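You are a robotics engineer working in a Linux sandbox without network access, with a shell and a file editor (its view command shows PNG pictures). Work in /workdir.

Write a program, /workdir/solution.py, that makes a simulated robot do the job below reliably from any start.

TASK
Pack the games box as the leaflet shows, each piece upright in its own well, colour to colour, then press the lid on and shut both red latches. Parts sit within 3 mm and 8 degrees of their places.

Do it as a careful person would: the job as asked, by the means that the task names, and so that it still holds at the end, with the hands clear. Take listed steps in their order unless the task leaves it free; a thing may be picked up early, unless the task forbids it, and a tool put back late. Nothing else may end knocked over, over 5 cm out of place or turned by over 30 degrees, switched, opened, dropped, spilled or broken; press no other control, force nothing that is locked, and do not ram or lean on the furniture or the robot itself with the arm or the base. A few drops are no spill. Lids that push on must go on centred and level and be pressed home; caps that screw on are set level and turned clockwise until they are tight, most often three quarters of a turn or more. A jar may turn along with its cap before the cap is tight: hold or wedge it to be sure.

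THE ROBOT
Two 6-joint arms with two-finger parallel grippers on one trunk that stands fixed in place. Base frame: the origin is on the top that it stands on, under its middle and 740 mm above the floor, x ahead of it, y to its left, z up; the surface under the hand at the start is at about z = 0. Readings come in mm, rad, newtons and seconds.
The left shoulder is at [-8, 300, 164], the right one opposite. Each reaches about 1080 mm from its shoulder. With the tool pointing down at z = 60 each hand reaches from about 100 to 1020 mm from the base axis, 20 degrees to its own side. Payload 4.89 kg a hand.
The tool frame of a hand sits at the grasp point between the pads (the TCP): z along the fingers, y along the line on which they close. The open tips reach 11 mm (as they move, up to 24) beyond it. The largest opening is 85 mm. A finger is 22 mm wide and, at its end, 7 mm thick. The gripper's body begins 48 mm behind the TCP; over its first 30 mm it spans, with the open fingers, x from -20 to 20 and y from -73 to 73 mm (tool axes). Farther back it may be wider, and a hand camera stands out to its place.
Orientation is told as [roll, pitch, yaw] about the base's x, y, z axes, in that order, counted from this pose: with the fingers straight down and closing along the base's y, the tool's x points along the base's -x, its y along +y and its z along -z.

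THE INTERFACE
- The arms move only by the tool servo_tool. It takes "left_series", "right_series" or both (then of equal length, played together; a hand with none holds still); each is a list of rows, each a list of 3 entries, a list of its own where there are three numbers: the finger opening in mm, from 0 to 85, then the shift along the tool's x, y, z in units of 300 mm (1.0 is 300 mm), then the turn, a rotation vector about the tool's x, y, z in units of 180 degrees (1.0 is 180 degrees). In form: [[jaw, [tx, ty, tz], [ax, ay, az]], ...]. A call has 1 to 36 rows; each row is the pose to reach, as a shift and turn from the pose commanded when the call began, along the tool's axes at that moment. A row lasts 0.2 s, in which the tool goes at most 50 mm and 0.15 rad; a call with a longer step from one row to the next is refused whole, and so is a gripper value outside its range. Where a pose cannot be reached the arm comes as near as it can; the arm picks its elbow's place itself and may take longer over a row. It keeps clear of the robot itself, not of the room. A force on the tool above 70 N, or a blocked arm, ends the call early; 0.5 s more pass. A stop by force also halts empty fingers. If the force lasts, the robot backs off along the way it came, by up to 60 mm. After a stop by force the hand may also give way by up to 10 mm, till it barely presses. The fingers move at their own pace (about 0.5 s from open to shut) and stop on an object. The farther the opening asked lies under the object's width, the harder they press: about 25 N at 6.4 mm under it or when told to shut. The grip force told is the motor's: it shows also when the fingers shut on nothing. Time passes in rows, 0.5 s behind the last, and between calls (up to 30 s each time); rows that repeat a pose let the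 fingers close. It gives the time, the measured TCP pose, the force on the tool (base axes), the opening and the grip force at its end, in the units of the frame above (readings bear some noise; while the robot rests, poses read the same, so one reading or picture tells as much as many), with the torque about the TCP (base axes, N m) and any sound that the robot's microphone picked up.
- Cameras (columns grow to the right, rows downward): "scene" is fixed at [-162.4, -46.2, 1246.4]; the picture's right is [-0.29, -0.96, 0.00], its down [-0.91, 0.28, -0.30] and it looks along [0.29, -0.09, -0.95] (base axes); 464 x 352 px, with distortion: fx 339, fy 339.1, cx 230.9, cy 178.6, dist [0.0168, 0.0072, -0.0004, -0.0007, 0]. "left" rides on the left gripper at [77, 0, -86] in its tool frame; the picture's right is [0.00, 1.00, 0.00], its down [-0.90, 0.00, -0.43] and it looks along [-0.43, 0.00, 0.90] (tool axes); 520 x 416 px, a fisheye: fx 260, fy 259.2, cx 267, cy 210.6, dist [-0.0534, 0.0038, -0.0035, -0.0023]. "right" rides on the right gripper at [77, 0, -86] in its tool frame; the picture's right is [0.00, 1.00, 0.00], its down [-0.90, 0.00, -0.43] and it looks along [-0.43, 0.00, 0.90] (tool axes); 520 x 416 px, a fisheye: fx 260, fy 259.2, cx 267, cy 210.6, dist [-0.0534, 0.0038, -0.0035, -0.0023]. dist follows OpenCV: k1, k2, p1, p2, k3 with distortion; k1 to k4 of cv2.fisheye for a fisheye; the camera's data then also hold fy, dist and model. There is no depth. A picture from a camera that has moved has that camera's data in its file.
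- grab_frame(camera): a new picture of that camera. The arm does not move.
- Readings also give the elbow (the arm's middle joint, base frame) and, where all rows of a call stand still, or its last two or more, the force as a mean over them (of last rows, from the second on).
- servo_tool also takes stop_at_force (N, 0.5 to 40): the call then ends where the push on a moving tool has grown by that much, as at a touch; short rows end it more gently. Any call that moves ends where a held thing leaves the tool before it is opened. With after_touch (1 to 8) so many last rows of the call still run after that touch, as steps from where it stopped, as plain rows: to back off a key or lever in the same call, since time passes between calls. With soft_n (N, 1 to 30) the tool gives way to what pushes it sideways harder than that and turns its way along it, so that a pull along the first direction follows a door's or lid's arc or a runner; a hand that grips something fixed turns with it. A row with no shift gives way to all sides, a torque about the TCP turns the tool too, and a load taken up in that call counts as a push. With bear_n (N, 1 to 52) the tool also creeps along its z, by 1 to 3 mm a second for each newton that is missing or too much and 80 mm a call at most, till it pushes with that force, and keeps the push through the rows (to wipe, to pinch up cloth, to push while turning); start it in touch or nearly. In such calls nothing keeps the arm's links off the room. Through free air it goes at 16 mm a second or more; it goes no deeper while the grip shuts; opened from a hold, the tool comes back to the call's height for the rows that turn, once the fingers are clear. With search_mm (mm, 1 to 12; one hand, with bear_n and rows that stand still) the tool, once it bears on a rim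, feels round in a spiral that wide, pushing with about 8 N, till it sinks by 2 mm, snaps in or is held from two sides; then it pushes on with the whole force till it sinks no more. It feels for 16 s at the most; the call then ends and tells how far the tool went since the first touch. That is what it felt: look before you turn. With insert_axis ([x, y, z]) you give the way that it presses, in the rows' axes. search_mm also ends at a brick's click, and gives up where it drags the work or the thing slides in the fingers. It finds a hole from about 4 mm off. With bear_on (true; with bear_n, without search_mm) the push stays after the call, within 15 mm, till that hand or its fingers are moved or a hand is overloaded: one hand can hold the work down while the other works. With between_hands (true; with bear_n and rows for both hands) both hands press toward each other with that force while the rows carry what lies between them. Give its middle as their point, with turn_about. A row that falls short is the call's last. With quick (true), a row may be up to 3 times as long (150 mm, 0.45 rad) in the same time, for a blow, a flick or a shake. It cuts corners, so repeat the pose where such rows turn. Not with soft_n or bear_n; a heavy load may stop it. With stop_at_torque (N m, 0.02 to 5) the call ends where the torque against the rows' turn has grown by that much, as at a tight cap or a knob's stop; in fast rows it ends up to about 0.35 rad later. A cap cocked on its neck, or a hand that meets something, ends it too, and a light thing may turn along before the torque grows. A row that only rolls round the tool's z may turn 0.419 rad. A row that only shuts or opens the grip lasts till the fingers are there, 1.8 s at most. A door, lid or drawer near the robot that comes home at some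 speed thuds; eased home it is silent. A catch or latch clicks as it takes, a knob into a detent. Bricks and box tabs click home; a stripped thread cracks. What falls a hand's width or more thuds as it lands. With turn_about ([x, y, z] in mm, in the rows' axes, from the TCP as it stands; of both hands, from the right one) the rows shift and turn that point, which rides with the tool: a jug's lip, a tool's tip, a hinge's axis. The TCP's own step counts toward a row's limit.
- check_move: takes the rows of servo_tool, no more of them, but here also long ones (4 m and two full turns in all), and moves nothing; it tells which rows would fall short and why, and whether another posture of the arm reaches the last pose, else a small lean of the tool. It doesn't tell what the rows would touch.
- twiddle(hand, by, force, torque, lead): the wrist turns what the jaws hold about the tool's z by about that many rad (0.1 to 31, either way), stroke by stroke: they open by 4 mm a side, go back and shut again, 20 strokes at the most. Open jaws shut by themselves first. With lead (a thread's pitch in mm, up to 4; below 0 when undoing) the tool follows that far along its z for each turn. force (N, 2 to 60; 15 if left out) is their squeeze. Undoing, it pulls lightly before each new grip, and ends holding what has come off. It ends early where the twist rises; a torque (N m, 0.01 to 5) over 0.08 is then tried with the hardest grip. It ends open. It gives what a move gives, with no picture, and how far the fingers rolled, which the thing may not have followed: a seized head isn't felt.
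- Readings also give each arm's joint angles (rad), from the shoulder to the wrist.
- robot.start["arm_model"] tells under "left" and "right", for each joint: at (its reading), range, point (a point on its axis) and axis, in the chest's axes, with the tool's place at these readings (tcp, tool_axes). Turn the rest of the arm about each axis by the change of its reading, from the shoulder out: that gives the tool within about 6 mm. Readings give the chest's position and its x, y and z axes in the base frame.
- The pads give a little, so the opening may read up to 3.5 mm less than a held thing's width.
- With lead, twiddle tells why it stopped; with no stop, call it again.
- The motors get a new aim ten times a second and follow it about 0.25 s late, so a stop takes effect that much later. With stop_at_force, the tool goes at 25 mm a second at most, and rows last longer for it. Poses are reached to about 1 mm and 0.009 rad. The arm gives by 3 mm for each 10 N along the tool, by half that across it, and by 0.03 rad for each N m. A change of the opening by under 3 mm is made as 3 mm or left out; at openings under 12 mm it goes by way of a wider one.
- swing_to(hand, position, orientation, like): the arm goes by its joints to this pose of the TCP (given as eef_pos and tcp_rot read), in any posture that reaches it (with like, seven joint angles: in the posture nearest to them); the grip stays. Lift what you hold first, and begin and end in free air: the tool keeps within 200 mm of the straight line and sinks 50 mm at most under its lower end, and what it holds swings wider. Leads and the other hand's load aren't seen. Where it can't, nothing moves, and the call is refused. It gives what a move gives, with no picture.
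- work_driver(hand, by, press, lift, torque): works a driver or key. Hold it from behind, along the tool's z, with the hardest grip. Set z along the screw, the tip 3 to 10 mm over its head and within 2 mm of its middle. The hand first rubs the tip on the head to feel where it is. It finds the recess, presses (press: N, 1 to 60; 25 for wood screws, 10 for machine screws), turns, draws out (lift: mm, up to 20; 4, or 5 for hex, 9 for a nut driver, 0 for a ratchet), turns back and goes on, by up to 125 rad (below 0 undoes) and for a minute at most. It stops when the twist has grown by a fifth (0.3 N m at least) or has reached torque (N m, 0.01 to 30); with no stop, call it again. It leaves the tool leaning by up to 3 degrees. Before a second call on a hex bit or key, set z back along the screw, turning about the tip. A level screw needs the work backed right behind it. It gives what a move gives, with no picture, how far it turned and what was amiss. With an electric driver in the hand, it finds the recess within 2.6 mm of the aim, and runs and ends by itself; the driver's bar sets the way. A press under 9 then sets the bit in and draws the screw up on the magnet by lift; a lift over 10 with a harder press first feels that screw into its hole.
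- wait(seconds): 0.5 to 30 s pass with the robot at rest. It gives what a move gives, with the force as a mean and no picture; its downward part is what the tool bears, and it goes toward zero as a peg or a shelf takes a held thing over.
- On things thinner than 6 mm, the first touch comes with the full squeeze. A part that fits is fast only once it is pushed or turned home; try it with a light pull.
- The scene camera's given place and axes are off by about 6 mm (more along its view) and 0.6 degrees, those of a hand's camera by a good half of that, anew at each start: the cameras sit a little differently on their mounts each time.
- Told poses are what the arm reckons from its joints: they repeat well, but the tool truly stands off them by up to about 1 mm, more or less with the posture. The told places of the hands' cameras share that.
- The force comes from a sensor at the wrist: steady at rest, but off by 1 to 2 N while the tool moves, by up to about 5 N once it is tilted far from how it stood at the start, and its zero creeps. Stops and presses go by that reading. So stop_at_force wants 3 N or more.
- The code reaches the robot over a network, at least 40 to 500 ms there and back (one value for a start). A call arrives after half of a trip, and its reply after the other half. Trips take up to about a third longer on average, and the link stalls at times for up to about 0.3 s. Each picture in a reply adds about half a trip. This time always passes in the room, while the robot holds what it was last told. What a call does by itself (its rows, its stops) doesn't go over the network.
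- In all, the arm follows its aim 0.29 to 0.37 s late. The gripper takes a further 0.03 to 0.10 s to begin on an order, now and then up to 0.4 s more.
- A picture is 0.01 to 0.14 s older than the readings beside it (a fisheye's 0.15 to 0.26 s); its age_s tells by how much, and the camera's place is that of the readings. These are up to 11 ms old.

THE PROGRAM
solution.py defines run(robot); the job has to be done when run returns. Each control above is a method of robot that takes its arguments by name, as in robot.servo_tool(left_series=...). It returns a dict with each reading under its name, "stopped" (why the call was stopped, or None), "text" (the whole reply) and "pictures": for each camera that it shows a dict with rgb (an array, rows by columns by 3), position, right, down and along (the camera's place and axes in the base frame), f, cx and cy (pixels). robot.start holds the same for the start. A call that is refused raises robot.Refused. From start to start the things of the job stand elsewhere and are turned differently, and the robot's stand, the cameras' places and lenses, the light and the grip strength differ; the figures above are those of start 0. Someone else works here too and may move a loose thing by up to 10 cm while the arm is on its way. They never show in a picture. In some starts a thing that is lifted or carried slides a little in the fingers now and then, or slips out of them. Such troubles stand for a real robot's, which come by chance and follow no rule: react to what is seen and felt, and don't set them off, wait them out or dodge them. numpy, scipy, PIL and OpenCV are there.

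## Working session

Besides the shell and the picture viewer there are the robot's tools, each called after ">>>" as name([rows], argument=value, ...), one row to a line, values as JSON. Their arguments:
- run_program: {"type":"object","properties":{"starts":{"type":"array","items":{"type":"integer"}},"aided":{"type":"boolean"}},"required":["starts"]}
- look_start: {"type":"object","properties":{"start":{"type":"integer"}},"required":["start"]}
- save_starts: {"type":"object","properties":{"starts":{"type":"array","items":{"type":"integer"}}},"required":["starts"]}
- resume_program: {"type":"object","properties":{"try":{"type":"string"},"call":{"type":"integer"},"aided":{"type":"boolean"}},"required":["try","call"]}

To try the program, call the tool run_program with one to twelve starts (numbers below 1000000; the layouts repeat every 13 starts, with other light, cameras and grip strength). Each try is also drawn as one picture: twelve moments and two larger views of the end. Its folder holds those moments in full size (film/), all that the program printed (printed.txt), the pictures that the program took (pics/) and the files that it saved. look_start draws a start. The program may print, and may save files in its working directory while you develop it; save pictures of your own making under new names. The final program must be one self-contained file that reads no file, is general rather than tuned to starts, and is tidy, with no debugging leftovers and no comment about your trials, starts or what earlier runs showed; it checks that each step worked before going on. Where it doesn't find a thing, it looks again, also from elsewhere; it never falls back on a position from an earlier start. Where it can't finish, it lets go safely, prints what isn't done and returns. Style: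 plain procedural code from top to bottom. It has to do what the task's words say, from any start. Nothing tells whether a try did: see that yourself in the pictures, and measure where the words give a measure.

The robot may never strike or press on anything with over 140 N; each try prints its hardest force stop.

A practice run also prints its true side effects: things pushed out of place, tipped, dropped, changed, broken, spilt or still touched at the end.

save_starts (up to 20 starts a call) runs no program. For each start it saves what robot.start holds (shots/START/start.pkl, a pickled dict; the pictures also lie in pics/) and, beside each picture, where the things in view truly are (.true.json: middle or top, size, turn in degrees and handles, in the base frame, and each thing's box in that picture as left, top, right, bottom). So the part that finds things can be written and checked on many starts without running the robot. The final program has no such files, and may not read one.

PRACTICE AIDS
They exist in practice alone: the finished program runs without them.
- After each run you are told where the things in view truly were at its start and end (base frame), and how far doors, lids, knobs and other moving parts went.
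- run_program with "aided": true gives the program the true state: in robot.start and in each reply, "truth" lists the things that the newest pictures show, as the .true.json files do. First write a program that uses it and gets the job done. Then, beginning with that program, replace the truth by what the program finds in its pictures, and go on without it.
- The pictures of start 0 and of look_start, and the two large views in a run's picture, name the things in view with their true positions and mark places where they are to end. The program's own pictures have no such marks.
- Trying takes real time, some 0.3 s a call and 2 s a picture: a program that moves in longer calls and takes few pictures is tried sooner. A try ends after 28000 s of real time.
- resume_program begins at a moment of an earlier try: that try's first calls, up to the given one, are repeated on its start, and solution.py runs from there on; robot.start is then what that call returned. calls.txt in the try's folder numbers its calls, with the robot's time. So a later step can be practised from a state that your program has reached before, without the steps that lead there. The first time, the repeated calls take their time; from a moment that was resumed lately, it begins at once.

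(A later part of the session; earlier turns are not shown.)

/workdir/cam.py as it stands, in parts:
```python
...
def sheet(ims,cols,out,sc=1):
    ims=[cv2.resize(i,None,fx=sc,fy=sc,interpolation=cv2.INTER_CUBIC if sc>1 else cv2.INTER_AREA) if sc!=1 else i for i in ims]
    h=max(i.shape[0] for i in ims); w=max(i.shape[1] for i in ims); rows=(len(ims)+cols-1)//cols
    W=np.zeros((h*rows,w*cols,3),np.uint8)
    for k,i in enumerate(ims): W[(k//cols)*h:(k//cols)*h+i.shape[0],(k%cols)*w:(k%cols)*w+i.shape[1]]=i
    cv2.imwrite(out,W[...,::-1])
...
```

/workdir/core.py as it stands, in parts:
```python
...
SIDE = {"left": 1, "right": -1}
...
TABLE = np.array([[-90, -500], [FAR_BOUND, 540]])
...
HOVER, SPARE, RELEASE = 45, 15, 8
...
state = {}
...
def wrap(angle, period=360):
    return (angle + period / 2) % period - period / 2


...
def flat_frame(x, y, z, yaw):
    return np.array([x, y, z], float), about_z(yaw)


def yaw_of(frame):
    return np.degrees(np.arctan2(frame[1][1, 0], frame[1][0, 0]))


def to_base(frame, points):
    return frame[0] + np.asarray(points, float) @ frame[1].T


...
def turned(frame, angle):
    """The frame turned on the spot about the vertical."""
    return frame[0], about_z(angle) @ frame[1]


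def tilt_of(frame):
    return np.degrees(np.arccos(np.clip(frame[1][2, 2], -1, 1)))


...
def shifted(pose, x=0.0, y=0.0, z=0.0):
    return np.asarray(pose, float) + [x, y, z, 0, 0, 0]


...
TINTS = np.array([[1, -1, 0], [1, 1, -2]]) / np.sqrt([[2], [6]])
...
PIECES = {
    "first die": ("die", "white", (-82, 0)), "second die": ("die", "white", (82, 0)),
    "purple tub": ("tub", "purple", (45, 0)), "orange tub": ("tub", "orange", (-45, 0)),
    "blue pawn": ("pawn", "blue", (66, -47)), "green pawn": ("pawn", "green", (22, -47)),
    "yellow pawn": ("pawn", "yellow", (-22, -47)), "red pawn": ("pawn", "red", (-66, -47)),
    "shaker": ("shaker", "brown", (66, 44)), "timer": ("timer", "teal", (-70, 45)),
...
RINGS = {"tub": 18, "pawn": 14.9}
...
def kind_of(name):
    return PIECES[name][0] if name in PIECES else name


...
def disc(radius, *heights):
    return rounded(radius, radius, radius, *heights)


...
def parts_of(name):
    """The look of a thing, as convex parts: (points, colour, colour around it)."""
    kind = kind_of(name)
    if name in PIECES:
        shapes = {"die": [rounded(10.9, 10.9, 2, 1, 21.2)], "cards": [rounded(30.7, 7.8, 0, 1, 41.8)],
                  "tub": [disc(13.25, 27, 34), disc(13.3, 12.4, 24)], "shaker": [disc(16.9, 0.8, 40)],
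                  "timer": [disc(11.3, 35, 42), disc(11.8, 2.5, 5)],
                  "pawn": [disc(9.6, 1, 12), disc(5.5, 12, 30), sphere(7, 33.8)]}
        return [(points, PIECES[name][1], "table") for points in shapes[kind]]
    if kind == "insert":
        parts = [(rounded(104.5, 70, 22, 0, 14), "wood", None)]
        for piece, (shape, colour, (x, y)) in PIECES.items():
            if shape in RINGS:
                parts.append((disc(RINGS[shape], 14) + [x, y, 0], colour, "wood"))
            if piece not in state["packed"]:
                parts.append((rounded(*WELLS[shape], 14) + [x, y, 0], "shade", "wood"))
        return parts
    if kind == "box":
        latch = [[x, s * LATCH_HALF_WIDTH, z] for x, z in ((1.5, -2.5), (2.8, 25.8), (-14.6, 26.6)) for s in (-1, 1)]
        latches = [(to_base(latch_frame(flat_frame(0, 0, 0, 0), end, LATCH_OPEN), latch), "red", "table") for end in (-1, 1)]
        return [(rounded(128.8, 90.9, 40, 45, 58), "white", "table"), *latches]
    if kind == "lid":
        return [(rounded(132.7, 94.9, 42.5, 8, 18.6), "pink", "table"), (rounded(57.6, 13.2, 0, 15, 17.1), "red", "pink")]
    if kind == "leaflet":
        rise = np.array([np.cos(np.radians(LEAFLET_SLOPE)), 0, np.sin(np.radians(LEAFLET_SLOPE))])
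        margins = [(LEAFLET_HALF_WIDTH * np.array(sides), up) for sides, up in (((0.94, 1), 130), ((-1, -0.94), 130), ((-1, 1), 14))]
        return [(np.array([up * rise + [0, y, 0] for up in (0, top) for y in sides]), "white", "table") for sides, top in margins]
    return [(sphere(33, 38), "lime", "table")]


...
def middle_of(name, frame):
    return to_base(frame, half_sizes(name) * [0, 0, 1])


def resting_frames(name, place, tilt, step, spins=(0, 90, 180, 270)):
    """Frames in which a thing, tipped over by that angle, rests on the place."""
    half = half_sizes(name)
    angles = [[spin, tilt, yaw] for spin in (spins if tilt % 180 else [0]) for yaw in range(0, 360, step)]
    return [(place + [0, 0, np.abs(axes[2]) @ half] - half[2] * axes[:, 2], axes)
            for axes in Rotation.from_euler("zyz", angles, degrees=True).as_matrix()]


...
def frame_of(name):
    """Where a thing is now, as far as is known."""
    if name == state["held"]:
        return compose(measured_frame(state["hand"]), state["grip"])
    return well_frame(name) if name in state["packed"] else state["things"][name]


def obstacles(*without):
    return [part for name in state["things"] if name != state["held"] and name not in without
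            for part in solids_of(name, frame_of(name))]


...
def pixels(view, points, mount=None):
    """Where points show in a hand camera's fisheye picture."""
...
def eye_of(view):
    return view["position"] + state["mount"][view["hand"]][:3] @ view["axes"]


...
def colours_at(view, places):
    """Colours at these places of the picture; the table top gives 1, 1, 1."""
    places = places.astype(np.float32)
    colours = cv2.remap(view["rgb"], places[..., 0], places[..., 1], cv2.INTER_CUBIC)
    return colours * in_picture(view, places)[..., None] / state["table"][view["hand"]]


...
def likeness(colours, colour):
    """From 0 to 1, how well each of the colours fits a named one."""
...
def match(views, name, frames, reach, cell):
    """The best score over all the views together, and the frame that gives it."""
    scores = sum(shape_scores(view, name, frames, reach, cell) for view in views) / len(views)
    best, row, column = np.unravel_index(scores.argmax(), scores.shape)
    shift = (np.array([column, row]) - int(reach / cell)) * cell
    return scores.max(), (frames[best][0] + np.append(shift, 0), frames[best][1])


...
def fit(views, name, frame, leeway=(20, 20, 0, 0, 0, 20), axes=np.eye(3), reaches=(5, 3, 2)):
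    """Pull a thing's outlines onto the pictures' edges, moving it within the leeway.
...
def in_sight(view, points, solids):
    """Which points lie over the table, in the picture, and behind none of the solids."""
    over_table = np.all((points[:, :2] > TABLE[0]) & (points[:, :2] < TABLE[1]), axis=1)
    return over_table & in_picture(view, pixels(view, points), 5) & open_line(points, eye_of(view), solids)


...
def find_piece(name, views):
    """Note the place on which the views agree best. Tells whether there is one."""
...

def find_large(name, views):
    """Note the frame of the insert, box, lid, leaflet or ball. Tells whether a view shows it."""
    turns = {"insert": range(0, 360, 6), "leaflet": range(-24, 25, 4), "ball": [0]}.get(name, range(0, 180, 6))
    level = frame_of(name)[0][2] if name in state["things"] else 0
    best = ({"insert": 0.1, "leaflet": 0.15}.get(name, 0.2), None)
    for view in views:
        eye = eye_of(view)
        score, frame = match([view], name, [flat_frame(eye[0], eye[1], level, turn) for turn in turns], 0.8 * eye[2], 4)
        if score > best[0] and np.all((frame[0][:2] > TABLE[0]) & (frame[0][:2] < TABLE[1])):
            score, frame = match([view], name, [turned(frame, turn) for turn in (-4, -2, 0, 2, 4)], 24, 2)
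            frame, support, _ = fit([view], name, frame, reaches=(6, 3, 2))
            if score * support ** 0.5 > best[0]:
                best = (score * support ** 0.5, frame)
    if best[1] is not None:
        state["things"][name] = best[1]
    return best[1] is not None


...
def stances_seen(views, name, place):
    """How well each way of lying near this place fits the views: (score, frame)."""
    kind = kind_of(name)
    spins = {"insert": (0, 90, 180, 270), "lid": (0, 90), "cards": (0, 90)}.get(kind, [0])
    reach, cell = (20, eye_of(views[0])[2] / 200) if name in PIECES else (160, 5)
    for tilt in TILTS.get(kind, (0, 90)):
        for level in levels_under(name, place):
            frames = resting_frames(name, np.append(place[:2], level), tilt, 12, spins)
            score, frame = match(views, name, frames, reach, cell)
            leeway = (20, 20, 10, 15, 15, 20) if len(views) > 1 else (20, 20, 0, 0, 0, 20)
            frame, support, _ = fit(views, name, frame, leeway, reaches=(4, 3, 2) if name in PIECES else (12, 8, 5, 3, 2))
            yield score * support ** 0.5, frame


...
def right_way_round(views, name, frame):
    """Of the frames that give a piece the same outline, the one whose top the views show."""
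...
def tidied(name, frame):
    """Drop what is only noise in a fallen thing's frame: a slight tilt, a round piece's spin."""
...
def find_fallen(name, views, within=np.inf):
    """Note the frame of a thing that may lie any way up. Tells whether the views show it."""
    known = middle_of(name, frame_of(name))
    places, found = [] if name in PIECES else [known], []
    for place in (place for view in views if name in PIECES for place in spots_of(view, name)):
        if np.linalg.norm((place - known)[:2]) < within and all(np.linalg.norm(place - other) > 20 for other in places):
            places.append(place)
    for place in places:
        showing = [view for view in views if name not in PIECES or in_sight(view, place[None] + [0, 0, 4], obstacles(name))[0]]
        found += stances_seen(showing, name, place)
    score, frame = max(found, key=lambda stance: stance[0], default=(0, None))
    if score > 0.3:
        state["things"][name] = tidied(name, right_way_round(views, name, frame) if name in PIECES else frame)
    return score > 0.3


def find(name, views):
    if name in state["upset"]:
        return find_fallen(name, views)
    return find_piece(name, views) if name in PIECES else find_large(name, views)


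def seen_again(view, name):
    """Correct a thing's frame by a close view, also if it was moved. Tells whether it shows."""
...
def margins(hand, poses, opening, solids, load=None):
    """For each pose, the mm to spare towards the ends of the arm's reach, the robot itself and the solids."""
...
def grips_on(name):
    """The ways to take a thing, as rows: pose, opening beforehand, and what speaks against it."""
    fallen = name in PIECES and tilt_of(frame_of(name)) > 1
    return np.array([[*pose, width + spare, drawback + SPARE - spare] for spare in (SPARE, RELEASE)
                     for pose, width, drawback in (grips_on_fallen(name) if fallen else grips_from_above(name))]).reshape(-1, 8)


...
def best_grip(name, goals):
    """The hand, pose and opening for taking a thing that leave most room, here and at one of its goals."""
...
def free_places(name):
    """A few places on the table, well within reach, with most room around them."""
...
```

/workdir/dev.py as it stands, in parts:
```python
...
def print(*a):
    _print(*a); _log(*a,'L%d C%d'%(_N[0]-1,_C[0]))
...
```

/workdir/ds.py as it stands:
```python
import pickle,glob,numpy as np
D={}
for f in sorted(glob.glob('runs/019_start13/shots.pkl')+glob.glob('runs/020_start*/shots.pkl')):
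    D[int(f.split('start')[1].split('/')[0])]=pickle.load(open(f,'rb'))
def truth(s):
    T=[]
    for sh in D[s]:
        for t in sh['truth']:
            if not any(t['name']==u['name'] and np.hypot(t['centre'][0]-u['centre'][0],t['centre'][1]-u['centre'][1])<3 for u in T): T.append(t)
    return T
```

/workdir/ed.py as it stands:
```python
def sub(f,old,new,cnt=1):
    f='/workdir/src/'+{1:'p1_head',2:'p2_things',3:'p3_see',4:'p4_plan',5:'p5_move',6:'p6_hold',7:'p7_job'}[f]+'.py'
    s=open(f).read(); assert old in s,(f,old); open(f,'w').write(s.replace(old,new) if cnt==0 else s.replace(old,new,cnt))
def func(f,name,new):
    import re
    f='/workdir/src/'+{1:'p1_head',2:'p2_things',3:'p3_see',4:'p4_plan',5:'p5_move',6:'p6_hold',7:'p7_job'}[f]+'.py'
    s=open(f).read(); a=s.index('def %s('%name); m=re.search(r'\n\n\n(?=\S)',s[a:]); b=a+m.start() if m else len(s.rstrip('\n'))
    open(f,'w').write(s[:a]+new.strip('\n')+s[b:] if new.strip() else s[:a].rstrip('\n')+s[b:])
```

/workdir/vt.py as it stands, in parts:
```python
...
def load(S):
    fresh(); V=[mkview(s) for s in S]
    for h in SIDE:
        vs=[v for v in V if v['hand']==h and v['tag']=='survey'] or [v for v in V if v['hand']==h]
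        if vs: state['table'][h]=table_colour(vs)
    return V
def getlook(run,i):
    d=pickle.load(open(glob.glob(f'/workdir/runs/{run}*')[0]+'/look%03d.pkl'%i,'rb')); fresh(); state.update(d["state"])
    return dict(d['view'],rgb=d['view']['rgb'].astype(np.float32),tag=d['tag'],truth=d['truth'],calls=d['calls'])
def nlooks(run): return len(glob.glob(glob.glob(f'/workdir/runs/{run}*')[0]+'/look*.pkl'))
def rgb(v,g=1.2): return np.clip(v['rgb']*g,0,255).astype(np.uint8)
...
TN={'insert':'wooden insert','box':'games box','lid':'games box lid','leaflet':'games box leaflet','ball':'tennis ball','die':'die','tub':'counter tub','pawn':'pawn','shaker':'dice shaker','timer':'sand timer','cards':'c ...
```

View /workdir/v/a.png

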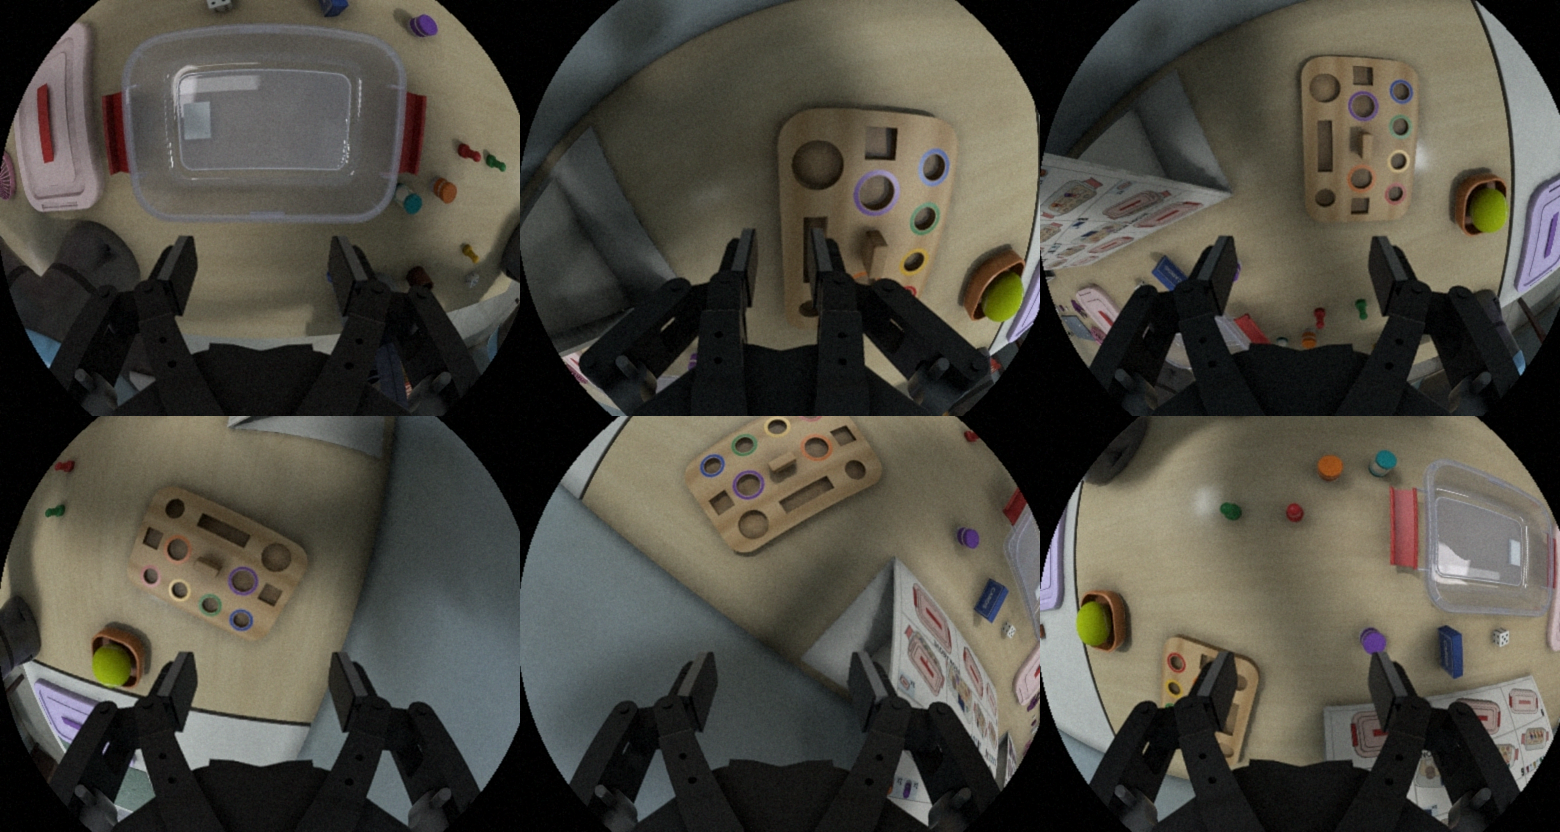

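```bash
cd /workdir && cat > t35.py <<'E'
from vt import *
run='040_start28'
for i in (11,12,13,14):
    v=getlook(run,i); name='insert'
    print(i,[ (t['centre'],t['yaw']) for t in v['truth'] if t['name']=='wooden insert'], frame_of(name)[0],yaw_of(frame_of(name)))
    eye=eye_of(v); t=time.time()
    score,frame=match([v],name,[flat_frame(eye[0],eye[1],0,turn) for turn in range(0,360,6)],0.8*eye[2],4)
    print('  coarse',score,frame[0],yaw_of(frame),time.time()-t)
    score, frame = match([v], name, [turned(frame, turn) for turn in (-4, -2, 0, 2, 4)], 24, 2)
    frame, support, _ = fit([v], name, frame, reaches=(6, 3, 2))
    print('  fine',score,support,frame[0],yaw_of(frame))
    for n,c in [(n,PIECES[n][1]) for n in PIECES if kind_of(n) in RINGS]:
        pts=to_base(frame,disc(RINGS[kind_of(n)]-1.7,14)+[*PIECES[n][2],0])
        col=colours_at(v,pixels(v,pts[None]))[0]
        print('     ',n,likeness(col,c).mean().round(2),(np.median(col,0)@TINTS.T/(np.median(col,0).mean()+.08)),np.median(col,0).mean().round(2))
E
python t35.py
```

```text
11 [([502.0, -251.0, 19.0], -18.0)] [ 558.6  -198.71    0.  ] -19.91318441563084
  coarse 0.07083441 [ 502.17 -253.04    0.  ] -18.000000000000014 0.31125402450561523
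  fine 0.114572704 0.9144460028050491 [ 501.75 -250.97    0.  ] -18.179889204915263
      purple tub 0.79 [ 0.03 -0.41] 1.12
      orange tub 0.19 [-0.05 -0.05] 0.16
      blue pawn 0.81 [-0.09 -0.48] 1.21
      green pawn 0.41 [-0.22 -0.07] 0.95
      yellow pawn 1.0 [0.09 0.42] 1.08
      red pawn 0.33 [-0.05 -0.13] 0.2
12 [([502.0, -251.0, 19.0], -18.0)] [ 558.6  -198.71    0.  ] -19.91318441563084
  coarse 0.046394564 [ 502.17 -247.8     0.  ] -18.000000000000014 0.34438300132751465
  fine 0.09296496 0.8894927536231884 [ 501.91 -250.77    0.  ] -18.225444721792908
      purple tub 0.98 [ 0.1  -0.44] 0.79
      orange tub 0.76 [0.25 0.27] 0.87
      blue pawn 1.0 [-0.09 -0.54] 0.77
      green pawn 0.05 [-0.17 -0.09] 0.99
      yellow pawn 0.0 [0.03 0.06] 1.42
      red pawn 0.12 [0.2  0.03] 0.96
13 [([502.0, -251.0, 19.0], -18.0)] [ 558.6  -198.71    0.  ] -19.91318441563084
  coarse 0.044069137 [ 500.24 -249.53    0.  ] -18.000000000000014 0.3139524459838867
  fine 0.08562631 0.852994555353902 [ 501.48 -250.78    0.  ] -18.254631194616692
      purple tub 1.0 [ 0.1  -0.45] 0.71
      orange tub 0.52 [0.22 0.2 ] 0.88
      blue pawn 0.99 [-0.09 -0.57] 0.77
      green pawn 0.27 [-0.19 -0.03] 0.87
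      yellow pawn 0.0 [0.02 0.07] 1.48
      red pawn 0.0 [ 0.13 -0.04] 1.23
14 [([502.0, -251.0, 19.0], -18.0)] [ 558.6  -198.71    0.  ] -19.91318441563084
  coarse 0.052403305 [345.39  17.21   0.  ] -41.99999999999999 0.3322305679321289
  fine 0.048641324 0.048 [349.56  21.25   0.  ] -45.267014549278905
      purple tub 0.36 [ 0.05 -0.28] 0.69
      orange tub 0.0 [-0.01 -0.09] 0.81
      blue pawn 0.0 [-0.01  0.02] 0.78
      green pawn 0.0 [0.01 0.02] 0.78
      yellow pawn 0.0 [0.02 0.02] 0.62
      red pawn 0.56 [0.49 0.26] 0.39
```

```bash
cd /workdir && cat > t36.py <<'E'
from vt import *
import random
from multiprocessing import Pool
def job(a):
    run,i=a; v=getlook(run,i); out=[]
    if 'right' not in state['table'] or state['held'] in ('insert','lid') or not v['truth']: return out
    if v['hand'] not in state['table'] or 'insert' not in state['things']: return out
    for name in ('insert','lid','box'):
        T=[t for t in v['truth'] if t['name']==TN[name]]
        eye=eye_of(v); level=frame_of(name)[0][2]
        turns=range(0,360,6) if name=='insert' else range(0,180,6)
        s0,frame=match([v],name,[flat_frame(eye[0],eye[1],level,turn) for turn in turns],0.8*eye[2],4)
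        score, frame = match([v], name, [turned(frame, turn) for turn in (-4, -2, 0, 2, 4)], 24, 2)
        frame, support, edges = fit([v], name, frame, reaches=(6, 3, 2))
        err=np.linalg.norm(frame[0][:2]-T[0]['centre'][:2]) if T else 999
        if T and abs(wrap(yaw_of(frame)-T[0]['yaw'],360 if name=='insert' else 180))>5: err+=100
        out.append((run,i,name,v['tag'],s0,score,support,len(edges[0][0]),err,len(state['packed']),np.linalg.norm(eye[:2]-T[0]['centre'][:2])/eye[2] if T else 9))
    return out
runs=['035_start26','035_start27','035_start31','035_start32','035_start33','035_start34','035_start36','035_start37','040_start28','040_start29','040_start32','040_start36']
J=[]
random.seed(1)
for r in runs:
    n=nlooks(r); J+=[(r,i) for i in range(6,14)]+[(r,i) for i in random.sample(range(14,n),14)]
with Pool(2) as p: R=sum(p.map(job,J),[])
pickle.dump(R,open('/tmp/t36.pkl','wb'))
E
time OMP_NUM_THREADS=1 python t36.py; cat > t37.py <<'E'
import pickle,numpy as np
R=pickle.load(open('/tmp/t36.pkl','rb'))
for name in ('insert','lid','box'):
    A=np.array([r[4:] for r in R if r[2]==name],float)
    good=A[:,4]<8; bad=A[:,4]>25
    print(name,len(A),good.sum(),bad.sum())
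    for lab,m in (('good',good),('bad',bad)):
        print('  ',lab,'coarse',np.percentile(A[m,0],[0,5,50,95,100]).round(2),'fine',np.percentile(A[m,1],[0,5,50,95,100]).round(2),'supp',np.percentile(A[m,2],[0,5,50,95,100]).round(2),'n',np.percentile(A[m,3],[0,5,50,95,100]))
    print('   worst bad',[ (r[0][4:],r[1],round(float(r[5]),2),round(r[6],2),r[7],round(r[8])) for r in sorted([r for r in R if r[2]==name and r[8]>25],key=lambda r:-r[6])[:8]])
    print('   missed near',[ (r[0][4:],r[1],r[3][:9],r[9],round(r[10],2)) for r in R if r[2]==name and r[8]>8 and r[10]<0.6][:20])
E
python t37.py
```

```text
insert 251 161 90
   good coarse [0.04 0.08 0.16 0.66 0.72] fine [0.06 0.11 0.37 0.71 0.79] supp [0.25 0.43 0.95 1.   1.  ] n [137. 180. 670. 889. 961.]
   bad coarse [0.02 0.03 0.04 0.06 0.08] fine [0.02 0.03 0.03 0.06 0.08] supp [0.   0.02 0.06 0.16 0.22] n [   0.    166.7   413.5   766.75 1026.  ]
   worst bad [('start36', 42, 0.08, np.float64(0.22), 560, 113), ('start34', 34, 0.06, np.float64(0.21), 837, 138), ('start26', 18, 0.05, np.float64(0.2), 588, 190), ('start32', 41, 0.06, np.float64(0.2), 474, 140), ('start27', 54, 0.07, np.float64(0.17), 242, 172), ('start27', 80, 0.04, np.float64(0.14), 250, 321), ('start37', 10, 0.04, np.float64(0.14), 342, 190), ('start28', 41, 0.04, np.float64(0.14), 272, 310)]
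   missed near [('start26', 62, 'look_over', 11, np.float64(0.12)), ('start26', 18, 'grip_seen', 1, np.float64(0.46)), ('start26', 55, 'search<g', 11, np.float64(0.07)), ('start26', 60, 'take<g', 11, np.float64(0.23)), ('start27', 80, 'look_over', 11, np.float64(0.11)), ('start31', 101, 'look_over', 11, np.float64(0.12)), ('start31', 100, 'look_over', 11, np.float64(0.12)), ('start33', 66, 'look_over', 11, np.float64(0.13)), ('start34', 103, 'look_over', 11, np.float64(0.12)), ('start34', 108, 'look_over', 11, np.float64(0.12)), ('start36', 80, 'look_over', 11, np.float64(0.12)), ('start36', 121, 'look_over', 11, np.float64(0.13)), ('start36', 64, 'look_over', 11, np.float64(0.12)), ('start36', 76, 'look_over', 11, np.float64(0.12)), ('start36', 107, 'look_over', 11, np.float64(0.12)), ('start36', 74, 'look_over', 11, np.float64(0.12)), ('start36', 104, 'look_over', 11, np.float64(0.12)), ('start36', 92, 'look_over', 11, np.float64(0.12)), ('start36', 89, 'look_over', 11, np.float64(0.12)), ('start36', 88, 'look_over', 11, np.float64(0.12))]
lid 251 35 215
   good coarse [0.68 0.72 0.87 0.9  0.91] fine [0.7  0.75 0.89 0.91 0.91] supp [0.42 0.56 0.86 0.95 0.96] n [341.  388.5 552.  573.  586. ]
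   bad coarse [0.02 0.03 0.13 0.42 0.48] fine [0.02 0.03 0.14 0.42 0.45] supp [0.   0.03 0.11 0.28 0.46] n [  0.  289.1 461.  601.1 694. ]
   worst bad [('start28', 12, 0.06, np.float64(0.46), 248, 599), ('start33', 51, 0.43, np.float64(0.38), 378, 396), ('start28', 17, 0.21, np.float64(0.38), 312, 153), ('start36', 35, 0.39, np.float64(0.35), 322, 138), ('start31', 58, 0.05, np.float64(0.33), 324, 887), ('start34', 79, 0.26, np.float64(0.32), 424, 503), ('start27', 43, 0.25, np.float64(0.32), 485, 429), ('start28', 10, 0.36, np.float64(0.31), 334, 139)]
   missed near [('start33', 56, 'search<g', 11, np.float64(0.09)), ('start32', 176, 'examine<g', 10, np.float64(0.53)), ('start32', 155, 'examine<g', 10, np.float64(0.53))]
box 251 98 128
   good coarse [0.13 0.16 0.31 0.6  0.67] fine [0.13 0.17 0.32 0.62 0.74] supp [0.35 0.51 0.87 0.97 0.99] n [186.  303.2 442.  558.8 687. ]
   bad coarse [0.02 0.04 0.09 0.23 0.3 ] fine [0.02 0.05 0.09 0.22 0.32] supp [0.   0.02 0.07 0.21 0.29] n [161.   254.7  414.   614.65 735.  ]
   worst bad [('start27', 48, 0.02, np.float64(0.29), 161, 709), ('start29', 65, 0.09, np.float64(0.27), 380, 301), ('start29', 143, 0.08, np.float64(0.25), 262, 299), ('start37', 15, 0.18, np.float64(0.24), 615, 114), ('start32', 21, 0.16, np.float64(0.23), 652, 153), ('start34', 36, 0.11, np.float64(0.23), 358, 301), ('start32', 8, 0.09, np.float64(0.22), 474, 408), ('start32', 8, 0.09, np.float64(0.21), 475, 408)]
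   missed near [('start26', 62, 'look_over', 11, np.float64(0.11)), ('start26', 55, 'search<g', 11, np.float64(0.07)), ('start27', 80, 'look_over', 11, np.float64(0.11)), ('start31', 101, 'look_over', 11, np.float64(0.12)), ('start31', 41, 'grip_seen', 4, np.float64(0.11)), ('start31', 70, 'bring_in<', 11, np.float64(0.19)), ('start31', 100, 'look_over', 11, np.float64(0.13)), ('start32', 43, 'pack_piec', 10, np.float64(0.03)), ('start32', 25, 'pack_piec', 4, np.float64(0.3)), ('start32', 21, 'grip_seen', 2, np.float64(0.31)), ('start33', 46, 'grip_seen', 10, np.float64(0.47)), ('start33', 66, 'look_over', 11, np.float64(0.12)), ('start33', 16, 'grip_seen', 0, np.float64(0.03)), ('start34', 103, 'look_over', 11, np.float64(0.12)), ('start34', 108, 'look_over', 11, np.float64(0.12)), ('start36', 80, 'look_over', 11, np.float64(0.12)), ('start36', 121, 'look_over', 11, np.float64(0.12)), ('start36', 64, 'look_over', 11, np.float64(0.12)), ('start36', 76, 'look_over', 11, np.float64(0.12)), ('start36', 107, 'look_over', 11, np.float64(0.12))]
real	3m17.378s
user	6m29.115s
sys	0m0.844s
```

```bash
cd /workdir && python - <<'E'
from ed import *
func(3,'find_large','''
def likelihood(score, support):
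    """How much speaks for a large thing: its colours, and more so an outline that lies on edges."""
    return score * support ** 0.5 + max(support - 0.5, 0) / 2


def find_large(name, views):
    """Note the frame of the insert, box, lid, leaflet or ball. Tells whether a view shows it."""
    turns = {"insert": range(0, 360, 6), "leaflet": range(-24, 25, 4), "ball": [0]}.get(name, range(0, 180, 6))
    level = frame_of(name)[0][2] if name in state["things"] else 0
    least, found = {"insert": 0.1, "leaflet": 0.15}.get(name, 0.2), []
    for view in views:
        eye = eye_of(view)
        score, frame = match([view], name, [flat_frame(eye[0], eye[1], level, turn) for turn in turns], 0.8 * eye[2], 4)
        if score > least / 3 and np.all((frame[0][:2] > TABLE[0]) & (frame[0][:2] < TABLE[1])):
            score, frame = match([view], name, [turned(frame, turn) for turn in (-4, -2, 0, 2, 4)], 24, 2)
            frame, support, _ = fit([view], name, frame, reaches=(6, 3, 2))
            found.append((likelihood(score, support), frame))
    score, frame = max(found, key=lambda sighting: sighting[0], default=(0, None))
    if score > least:
        state["things"][name] = frame
    return score > least
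''')
sub(3,'''            yield score * support ** 0.5, frame
''','''            yield score * support ** 0.5 if name in PIECES else likelihood(score, support), frame
            if name not in PIECES and support > 0.75:
                return
''')
sub(3,'''        showing = [view for view in views if name not in PIECES or in_sight(view, place[None] + [0, 0, 4], obstacles(name))[0]]
        found += stances_seen(showing, name, place)
    score, frame = max(found, key=lambda stance: stance[0], default=(0, None))
    if score > 0.3:
        state["things"][name] = tidied(name, right_way_round(views, name, frame) if name in PIECES else frame)
    return score > 0.3
''','''        if name in PIECES:
            showing = [view for view in views if in_sight(view, place[None] + [0, 0, 4], obstacles(name))[0]]
        else:
            showing = [view for view in views if np.linalg.norm((eye_of(view) - place)[:2]) < 150]
        found += stances_seen(showing, name, place) if showing else []
    score, frame = max(found, key=lambda stance: stance[0], default=(0, None))
    least = 0.12 if name == "insert" else 0.3
    if score > least:
        state["things"][name] = tidied(name, right_way_round(views, name, frame) if name in PIECES else frame)
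    return score > least
''')
func(3,'find','''
def find(name, views):
    upset = name in state["upset"]
    if name in PIECES:
        return find_fallen(name, views) if upset else find_piece(name, views)
    return find_large(name, views[-1:] if upset else views) or upset and find_fallen(name, views[-2:])
''')
E
cat > t38.py <<'E'
from vt import *
v=getlook('040_start28',11); print(seen_again(v,'insert'),frame_of('insert')[0],yaw_of(frame_of('insert')))
V=[getlook('040_start28',i) for i in (12,13,14)]
t=time.time(); print(find('insert',V[:1]),frame_of('insert')[0],yaw_of(frame_of('insert')),time.time()-t)
t=time.time(); print(find_fallen('insert',V,45),frame_of('insert')[0],yaw_of(frame_of('insert')),time.time()-t)
E
python t38.py; cat t9.py | head -40; grep -v "^ *[0-9]* lower\|mount_from" runs/040_start29/log.txt | cut -c1-170 | sed -n 1,70p
```

```text
True [ 501.75 -250.97    0.  ] -18.179875961677357
True [ 501.91 -250.77    0.  ] -18.225444721792908 0.5998649597167969
True [ 501.54 -250.92    0.  ] -18.19767957285702 0.5258803367614746
from vt import *
from ds import D,truth
M=pickle.load(open('mounts.pkl','rb')); OUT={}
for s in D:
    V=load(D[s]); T=truth(s); t0=time.time(); o=[]
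    for n in ("leaflet", "ball", "lid", "box", "insert", "cards", *list(PIECES)[:-1]):
        if not find(n,V[:6]): o.append(n+' MISSING'); continue
        f=frame_of(n); tt=[t for t in T if t['name']==TN[kind_of(n)]]
        d=min(((f[0][:2]+[97*(n=='leaflet'),0]-t['centre'][:2]) for t in tt),key=np.linalg.norm)
        if n=='leaflet': o.append('leaf %s %.1f'%(d.round(0),yaw_of(f)-tt[0]['yaw']-90))
        elif np.linalg.norm(d)>10: o.append('%s %.0f'%(n,np.linalg.norm(d)))
    OUT[s]=dict(state['things'])
    state['mount']['right']=M[s]; ok=seen_again(V[9],'box'); t=[t for t in T if t['name']=='games box'][0]
    print(s,round(time.time()-t0),o,ok,'label',round(wrap(yaw_of(frame_of('box'))+(label_end(V[9])>0)*180-t['yaw'])))
pickle.dump(OUT,open('things.pkl','wb'))
   54 find_everything leaflet(474,95) ball(301,-487) lid(296,346) box(248,44) insert(516,-340) cards(201,-398) first die(363,-147) second die(262,-387) purpleT(37,-176) o
  130 take insert right [ 517.7 -342.2   42.3   16.1   -0.2   -0.3] w12.0 dx0.5 L11 C59
  176 take first die right [ 365.2 -145.3   37.4  115.1    0.1    0.4] w22.1 dx-0.5 L14 C90
  180    INJECT first die row 2 of 5 [342.4 -90.6 150.  109.6   0.5   0.1]
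  180 Setback: the first die slipped out of the fingers L14 C92
  186 search first die (364.0,-144.7,0.0,21.2) L15
  216 examine first die [ 364.  -144.6   11. ] tilt 0 L19 C116
  216       TRUE [364.0, -145.0, 11.0] tilt 0 yaw -159.0 err [0.  0.4 0. ]
  230 take first die right [ 364.3 -144.8   36.9  111.4   -0.     0. ] w22.1 dx-0.3 L20 C125
  310 take second die left [ 264.9 -390.    36.5  -86.2    0.2   -0.2] w22.1 dx0.2 L27 C172
  352 take purple tub left [  34.9 -184.3   42.1  -75.1   11.9   -0.3] w26.9 dx-6.2 L30 C204
  404 take orange tub right [  28.1 -109.1   40.6   44.8   -0.     0. ] w26.9 dx0.1 L33 C235
  454 take blue pawn left [ -11.4 -267.4   39.4 -179.9    0.4    0.1] w14.0 dx0.0 L36 C262
  456       heard thud call 264
  458    INJECT blue pawn row 6 of 9 [ 135.2 -181.4  148.8 -156.8   -0.     0.1]
  458 Setback: the blue pawn slipped out of the fingers L36 C264
  468 search blue pawn (89.3,-215.9,10.0,45.0) L37
  500 examine blue pawn [  99.2 -198.7    9.6] tilt 96 L41 C290
  500       TRUE [99.0, -198.0, 9.0] tilt 96 yaw -31.0 err [ 0.2 -0.7  0.6]
  527 take blue pawn left [ 107.5 -183.6   29.3 -121.   -22.     0. ] w14.5 dx-28.3 L42 C305
  528    set_down blue pawn tilt 0 [ 421.6 -250.6   35.6 -150.    73.8    0. ]
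  552 search blue pawn (441.2,-240.3,0.0,29.0) L43
  576 examine blue pawn [ 441.1 -240.9   20.5] tilt 0 L47 C338
  576       TRUE [440.0, -240.0, 20.0] tilt 0 yaw -61.0 err [ 1.1 -0.9  0.5]
  617 take blue pawn right [ 441.8 -240.8   39.6  165.3   -0.3   -0.2] w14.0 dx-0.5 L48 C354
  652 take green pawn right [397.1 -70.2  39.4 195.4  -0.5   0. ] w14.0 dx0.1 L51 C381
  654       heard thud call 383
  656    INJECT green pawn row 4 of 7 [285.6 -16.6 150.3 193.9   0.2   0.2]
  656 Setback: the green pawn slipped out of the fingers L51 C383
  662 search green pawn (368.0,-52.1,10.0,116.6) L52
  693 examine green pawn [359.4 -34.1   9.3] tilt 96 L56 C407
  693       TRUE [359.0, -34.0, 9.0] tilt 96 yaw 24.0 err [ 0.4 -0.1  0.3]
  693 Setback: no room to take the green pawn L56 C407
  706 search green pawn (367.9,-52.0,10.0,45.0) L57
  735 examine green pawn [359.5 -34.2   9. ] tilt 96 L61 C431
  735       TRUE [359.0, -34.0, 9.0] tilt 96 yaw 24.0 err [ 0.5 -0.2  0. ]
  735 Setback: no room to take the green pawn L61 C431
  747 search green pawn (368.0,-51.9,10.0,108.4) L62
  776 examine green pawn [359.5 -34.2   9.3] tilt 96 L66 C455
  776       TRUE [359.0, -34.0, 9.0] tilt 96 yaw 24.0 err [ 0.5 -0.2  0.3]
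  776 Setback: no room to take the green pawn L66 C455
  788 search green pawn (368.5,-52.2,10.0,108.4) L67
  818 examine green pawn [359.5 -34.    9.4] tilt 96 L71 C479
  818       TRUE [359.0, -34.0, 9.0] tilt 96 yaw 24.0 err [ 0.5 -0.   0.4]
  818 Setback: no room to take the green pawn L71 C479
  829 search green pawn (368.1,-52.1,10.0,108.4) L72
  859 examine green pawn [359.6 -34.1   9.3] tilt 95 L76 C503
  859       TRUE [359.0, -34.0, 9.0] tilt 96 yaw 24.0 err [ 0.6 -0.1  0.3]
  859 Setback: no room to take the green pawn L76 C503
  883 take yellow pawn right [ 202.5 -302.1   41.7   75.1   21.6    0.2] w14.0 dx-12.6 L77 C515
  887    INJECT yellow pawn row 4 of 7 [ 204.  -158.2  148.7   74.1   22.4   -0.1]
  887 Setback: the yellow pawn slipped out of the fingers L77 C517
  894 search yellow pawn (221.7,-240.7,10.0,26.6) L78
  924 examine yellow pawn [ 236.4 -226.8    9.2] tilt 97 L82 C541
  924       TRUE [237.0, -227.0, 9.0] tilt 96 yaw 127.0 err [-0.6  0.2  0.2]
  924 Setback: no room to take the yellow pawn L82 C541
  938 search yellow pawn (221.0,-239.8,10.0,33.7) L83
  973 examine yellow pawn [ 236.5 -226.9    9.2] tilt 96 L87 C565
  973       TRUE [237.0, -227.0, 9.0] tilt 96 yaw 127.0 err [-0.5  0.1  0.2]
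  973 Setback: no room to take the yellow pawn L87 C565
  984 search yellow pawn (220.7,-240.4,10.0,45.0) L88
 1018 examine yellow pawn [ 236.6 -226.8    9.2] tilt 97 L92 C589
 1018       TRUE [237.0, -227.0, 9.0] tilt 96 yaw 127.0 err [-0.4  0.2  0.2]
 1018 Setback: no room to take the yellow pawn L92 C589
 1031 search yellow pawn (220.7,-240.0,10.0,33.7) L93
 1066 examine yellow pawn [ 236.6 -226.8    9.2] tilt 97 L97 C613
 1066       TRUE [237.0, -227.0, 9.0] tilt 96 yaw 127.0 err [-0.4  0.2  0.2]
 1066 Setback: no room to take the yellow pawn L97 C613
 1078 search yellow pawn (220.7,-240.2,10.0,26.6) L98
 1112 examine yellow pawn [ 236.5 -226.8    9.3] tilt 97 L102 C637
```

```bash
cd /workdir && cat > t39.py <<'E'
from vt import *
def dbg(run,i,name):
    V=[getlook(run,k) for k in range(i-3,i+1)]
    print(run,i,name,find_fallen(name,V,45),middle_of(name,frame_of(name)),round(tilt_of(frame_of(name))),frame_of(name)[1][:,2])
    state['daring']=0
    g=grips_on(name); sol=obstacles(name)
    for hand in SIDE:
        m=np.array([np.min([margins(hand,shifted(r[:6],z=up),r[6],sol)[:,0] for up in (0,20,HOVER)],axis=0) for r in g])
        o=np.argsort(-m.min(1))[:5]
        for k in o: print('  ',hand,g[k],m[k])
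    print('  free',free_places(name))
    for tilt in (0,90,180):
        goals=[frame for place in free_places(name) for frame in resting_frames(name, place, tilt, 30)]
        t=time.time(); print('  ',tilt,best_grip(name,goals) if goals else None,round(time.time()-t,1))
    return V
ims=[]
for a in sys.argv[1:]:
    run,i,name=a.split(':'); V=dbg(run,int(i),name); ims+= [rgb(V[0]),rgb(V[2])]
sheet(ims,4,'v/a.png')
E
grep -n "examine\|no room\|not clear\|met some" runs/040_start32/log.txt runs/040_start36/log.txt | cut -c1-130 | awk 'NR<200' | grep -B1 "Setback" | awk '!s[$4$5$6$7$8]++' | head -40
```

```text
runs/040_start32/log.txt:42:  714 examine yellow pawn [296.7 213.6  27.1] tilt 96 L59 C427
runs/040_start32/log.txt:44:  714 Setback: no room to take the yellow pawn L59 C427
runs/040_start32/log.txt:46:  771 examine yellow pawn [296.6 213.6  26.8] tilt 96 L64 C451
runs/040_start32/log.txt:50:  827 examine yellow pawn [296.5 213.6  26.9] tilt 96 L69 C475
runs/040_start32/log.txt:54:  885 examine yellow pawn [296.7 213.6  27.2] tilt 96 L74 C499
runs/040_start32/log.txt:58:  940 examine yellow pawn [296.5 213.4  27.2] tilt 96 L79 C523
runs/040_start32/log.txt:68: 1062 Setback: it is not clear how the shaker lies L88 C586
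--
runs/040_start32/log.txt:99: 1501 examine cards [310.8 123.6  28.4] tilt 65 L123 C831
runs/040_start32/log.txt:101: 1540 Setback: the fingers met something over the cards L124 C839
runs/040_start32/log.txt:120: 1896 examine yellow pawn [299.8 211.4  27. ] tilt 96 L151 C1019
runs/040_start32/log.txt:124: 1987 examine yellow pawn [299.8 211.3  26.9] tilt 96 L158 C1057
runs/040_start32/log.txt:128: 2077 examine yellow pawn [299.9 211.3  27.1] tilt 96 L165 C1095
runs/040_start32/log.txt:132: 2168 examine yellow pawn [299.8 211.2  26.8] tilt 96 L172 C1133
runs/040_start32/log.txt:136: 2260 examine yellow pawn [300.  211.1  26.6] tilt 96 L179 C1171
runs/040_start32/log.txt:140: 2352 examine yellow pawn [299.9 211.3  26.7] tilt 96 L186 C1209
runs/040_start36/log.txt:9:  215 examine first die [284.8 -67.1  22.2] tilt 100 L19 C113
runs/040_start36/log.txt:13:  271 examine first die [285.  -67.2  22.3] tilt 98 L25 C145
runs/040_start36/log.txt:17:  326 examine first die [285.3 -67.3  22.1] tilt 97 L31 C177
runs/040_start36/log.txt:24:  466 examine first die [283.7 -67.2  22. ] tilt 180 L46 C252
runs/040_start36/log.txt:96: 1407 examine red pawn [ 57.8 -21.8   9.2] tilt 96 L110 C804
runs/040_start36/log.txt:100: 1458 examine red pawn [ 57.7 -21.7   9.3] tilt 96 L116 C832
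runs/040_start36/log.txt:104: 1499 examine red pawn [ 57.7 -21.6   9.3] tilt 96 L121 C854
runs/040_start36/log.txt:108: 1542 examine red pawn [ 57.9 -21.6   9.3] tilt 96 L126 C876
runs/040_start36/log.txt:112: 1583 examine red pawn [ 57.8 -21.7   9.5] tilt 96 L131 C898
runs/040_start36/log.txt:125: 1802 examine cards [248.9 -59.4  28.4] tilt 70 L148 C1020
runs/040_start36/log.txt:135: 2082 examine first die [286.9 -70.   20.8] tilt 113 L170 C1126
runs/040_start36/log.txt:139: 2155 examine first die [287.2 -67.9  20.6] tilt 176 L177 C1162
runs/040_start36/log.txt:143: 2230 examine first die [287.4 -69.9  21.1] tilt 114 L184 C1198
runs/040_start36/log.txt:147: 2304 examine first die [287.2 -67.8  20.7] tilt 177 L191 C1234
runs/040_start36/log.txt:151: 2379 examine first die [287.1 -67.8  21.4] tilt 172 L198 C1270
runs/040_start36/log.txt:155: 2454 examine first die [287.1 -68.1  21.1] tilt 102 L205 C1306
```

```bash
cd /workdir && python t39.py 040_start29:56:"green pawn" 040_start29:82:"yellow pawn" 040_start32:59:"yellow pawn" 040_start36:110:"red pawn"
```

```text
040_start29 56 green pawn True [359.45 -34.12   9.32] 96 [-0.42  0.9  -0.11]
   left [ 363.41  -32.26   28.91 -154.81  -30.      0.     49.     16.  ] [219.75 322.24  -3.52]
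   left [ 362.31  -32.77   28.91 -154.81  -22.      0.     49.     15.2 ] [243.27 310.26  -3.94]
   left [ 363.41  -32.26   28.91 -154.81  -30.      0.     56.      9.  ] [219.75 322.24  -4.53]
   left [ 362.31  -32.77   28.91 -154.81  -22.      0.     56.      8.2 ] [243.27 310.26  -5.09]
   left [368.3  -29.96  27.59  25.19  45.     0.    56.    10.5 ] [300.4  350.87  -6.07]
   right [ 363.41  -32.26   28.91 -154.81  -30.      0.     49.     16.  ] [ -2.1  352.09  -3.52]
   right [ 362.31  -32.77   28.91 -154.81  -22.      0.     49.     15.2 ] [  2.84 327.72  -3.94]
   right [ 363.41  -32.26   28.91 -154.81  -30.      0.     56.      9.  ] [ -2.1  352.09  -4.53]
   right [ 362.31  -32.77   28.91 -154.81  -22.      0.     56.      8.2 ] [  2.84 327.72  -5.09]
   right [361.58 -38.67  21.78 -64.81  68.     0.    22.     9.2 ] [184.37 182.37  -5.96]
  free [array([ 440., -240.,    0.]), array([ 500., -280.,    0.]), array([ 400., -320.,    0.])]
   0 () 0.1
   90 () 0.1
   180 () 0.1
040_start29 82 yellow pawn True [ 236.42 -226.78    9.2 ] 97 [ 0.75  0.65 -0.12]
   left [ 236.42 -226.78   26.32  -49.04    0.      0.     56.      6.  ] [238.45 116.65  -1.9 ]
   left [ 236.42 -226.78   26.32  130.96    0.      0.     56.      6.  ] [ 30.85 116.65  -1.9 ]
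   left [ 237.45 -227.96   28.11  130.96  -12.      0.     56.      7.2 ] [ 24.31 114.92  -2.68]
   left [ 237.45 -227.96   28.11  -49.04   12.      0.     56.      7.2 ] [185.73 114.92  -2.68]
   left [ 238.5  -229.17   28.79  130.96  -22.      0.     56.      8.2 ] [ 17.64 115.53  -3.53]
   right [ 236.42 -226.78   26.32  -49.04    0.      0.     56.      6.  ] [10.6  8.6 -1.9]
   right [ 236.42 -226.78   26.32  130.96    0.      0.     56.      6.  ] [10.6  8.6 -1.9]
   right [ 237.45 -227.96   28.11  130.96  -12.      0.     56.      7.2 ] [16.21 14.21 -2.68]
   right [ 237.45 -227.96   28.11  -49.04   12.      0.     56.      7.2 ] [16.21 14.21 -2.68]
   right [ 238.5  -229.17   28.79  130.96  -22.      0.     56.      8.2 ] [26.26 24.26 -3.53]
  free [array([ 400., -320.,    0.]), array([ 440., -240.,    0.]), array([ 480., -300.,    0.])]
   0 () 0.1
   90 () 0.1
   180 () 0.1
040_start32 59 yellow pawn True [296.65 213.61  27.08] 96 [-0.32 -0.94 -0.11]
   left [292.28 200.93  44.7   70.98   0.     0.    22.     7.  ] [74.02 72.02 -2.24]
   left [ 292.28  200.93   44.7  -109.02    0.      0.     22.      7.  ] [74.02 72.02 -2.24]
   left [ 291.64  199.05   46.44 -109.02   12.      0.     22.      8.2 ] [97.28 95.28 -3.11]
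   left [291.64 199.05  46.44  70.98 -12.     0.    22.     8.2 ] [97.28 95.28 -3.11]
   left [ 292.28  200.93   44.7  -109.02    0.      0.     29.      0.  ] [74.02 72.02 -3.39]
   right [292.28 200.93  44.7   70.98   0.     0.    22.     7.  ] [240.7  174.29  -2.24]
   right [ 292.28  200.93   44.7  -109.02    0.      0.     22.      7.  ] [ 25.77 174.29  -2.24]
   right [ 291.64  199.05   46.44 -109.02   12.      0.     22.      8.2 ] [ 29.98 186.39  -3.11]
   right [291.64 199.05  46.44  70.98 -12.     0.    22.     8.2 ] [296.75 186.39  -3.11]
   right [ 292.28  200.93   44.7  -109.02    0.      0.     29.      0.  ] [ 25.77 174.29  -3.39]
  free [array([ 420., -180.,    0.]), array([ 500., -200.,    0.]), array([ 440., -260.,    0.])]
   0 () 0.1
   90 () 0.1
   180 () 0.1
040_start36 110 red pawn True [ 57.76 -21.77   9.2 ] 96 [-0.1   0.99 -0.1 ]
   left [ 72.25 -20.29  24.54   5.85  60.     0.    56.     9.  ] [237.95 111.71  -8.27]
   left [ 72.25 -20.29  24.54   5.85  60.     0.    49.    16.  ] [237.95 111.71  -9.1 ]
   left [ 69.83 -20.54  26.29   5.85  52.     0.    56.     9.8 ] [221.48  99.97 -10.25]
   left [ 69.83 -20.54  26.29   5.85  52.     0.    49.    16.8 ] [221.48  99.97 -10.97]
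   left [ 67.5  -20.78  27.47   5.85  45.     0.    56.    10.5 ] [209.54  87.99 -11.93]
   right [ 72.25 -20.29  24.54   5.85  60.     0.    56.     9.  ] [248.61 111.71  -8.27]
   right [ 72.25 -20.29  24.54   5.85  60.     0.    49.    16.  ] [248.61 111.71  -9.1 ]
   right [ 69.83 -20.54  26.29   5.85  52.     0.    56.     9.8 ] [228.38  99.97 -10.25]
   right [ 69.83 -20.54  26.29   5.85  52.     0.    49.    16.8 ] [228.38  99.97 -10.97]
   right [ 67.5  -20.78  27.47   5.85  45.     0.    56.    10.5 ] [211.71  87.99 -11.93]
  free [array([ 280., -360.,    0.]), array([ 360., -360.,    0.]), array([ 420., -320.,    0.])]
   0 () 0.1
   90 () 0.1
   180 () 0.1
```

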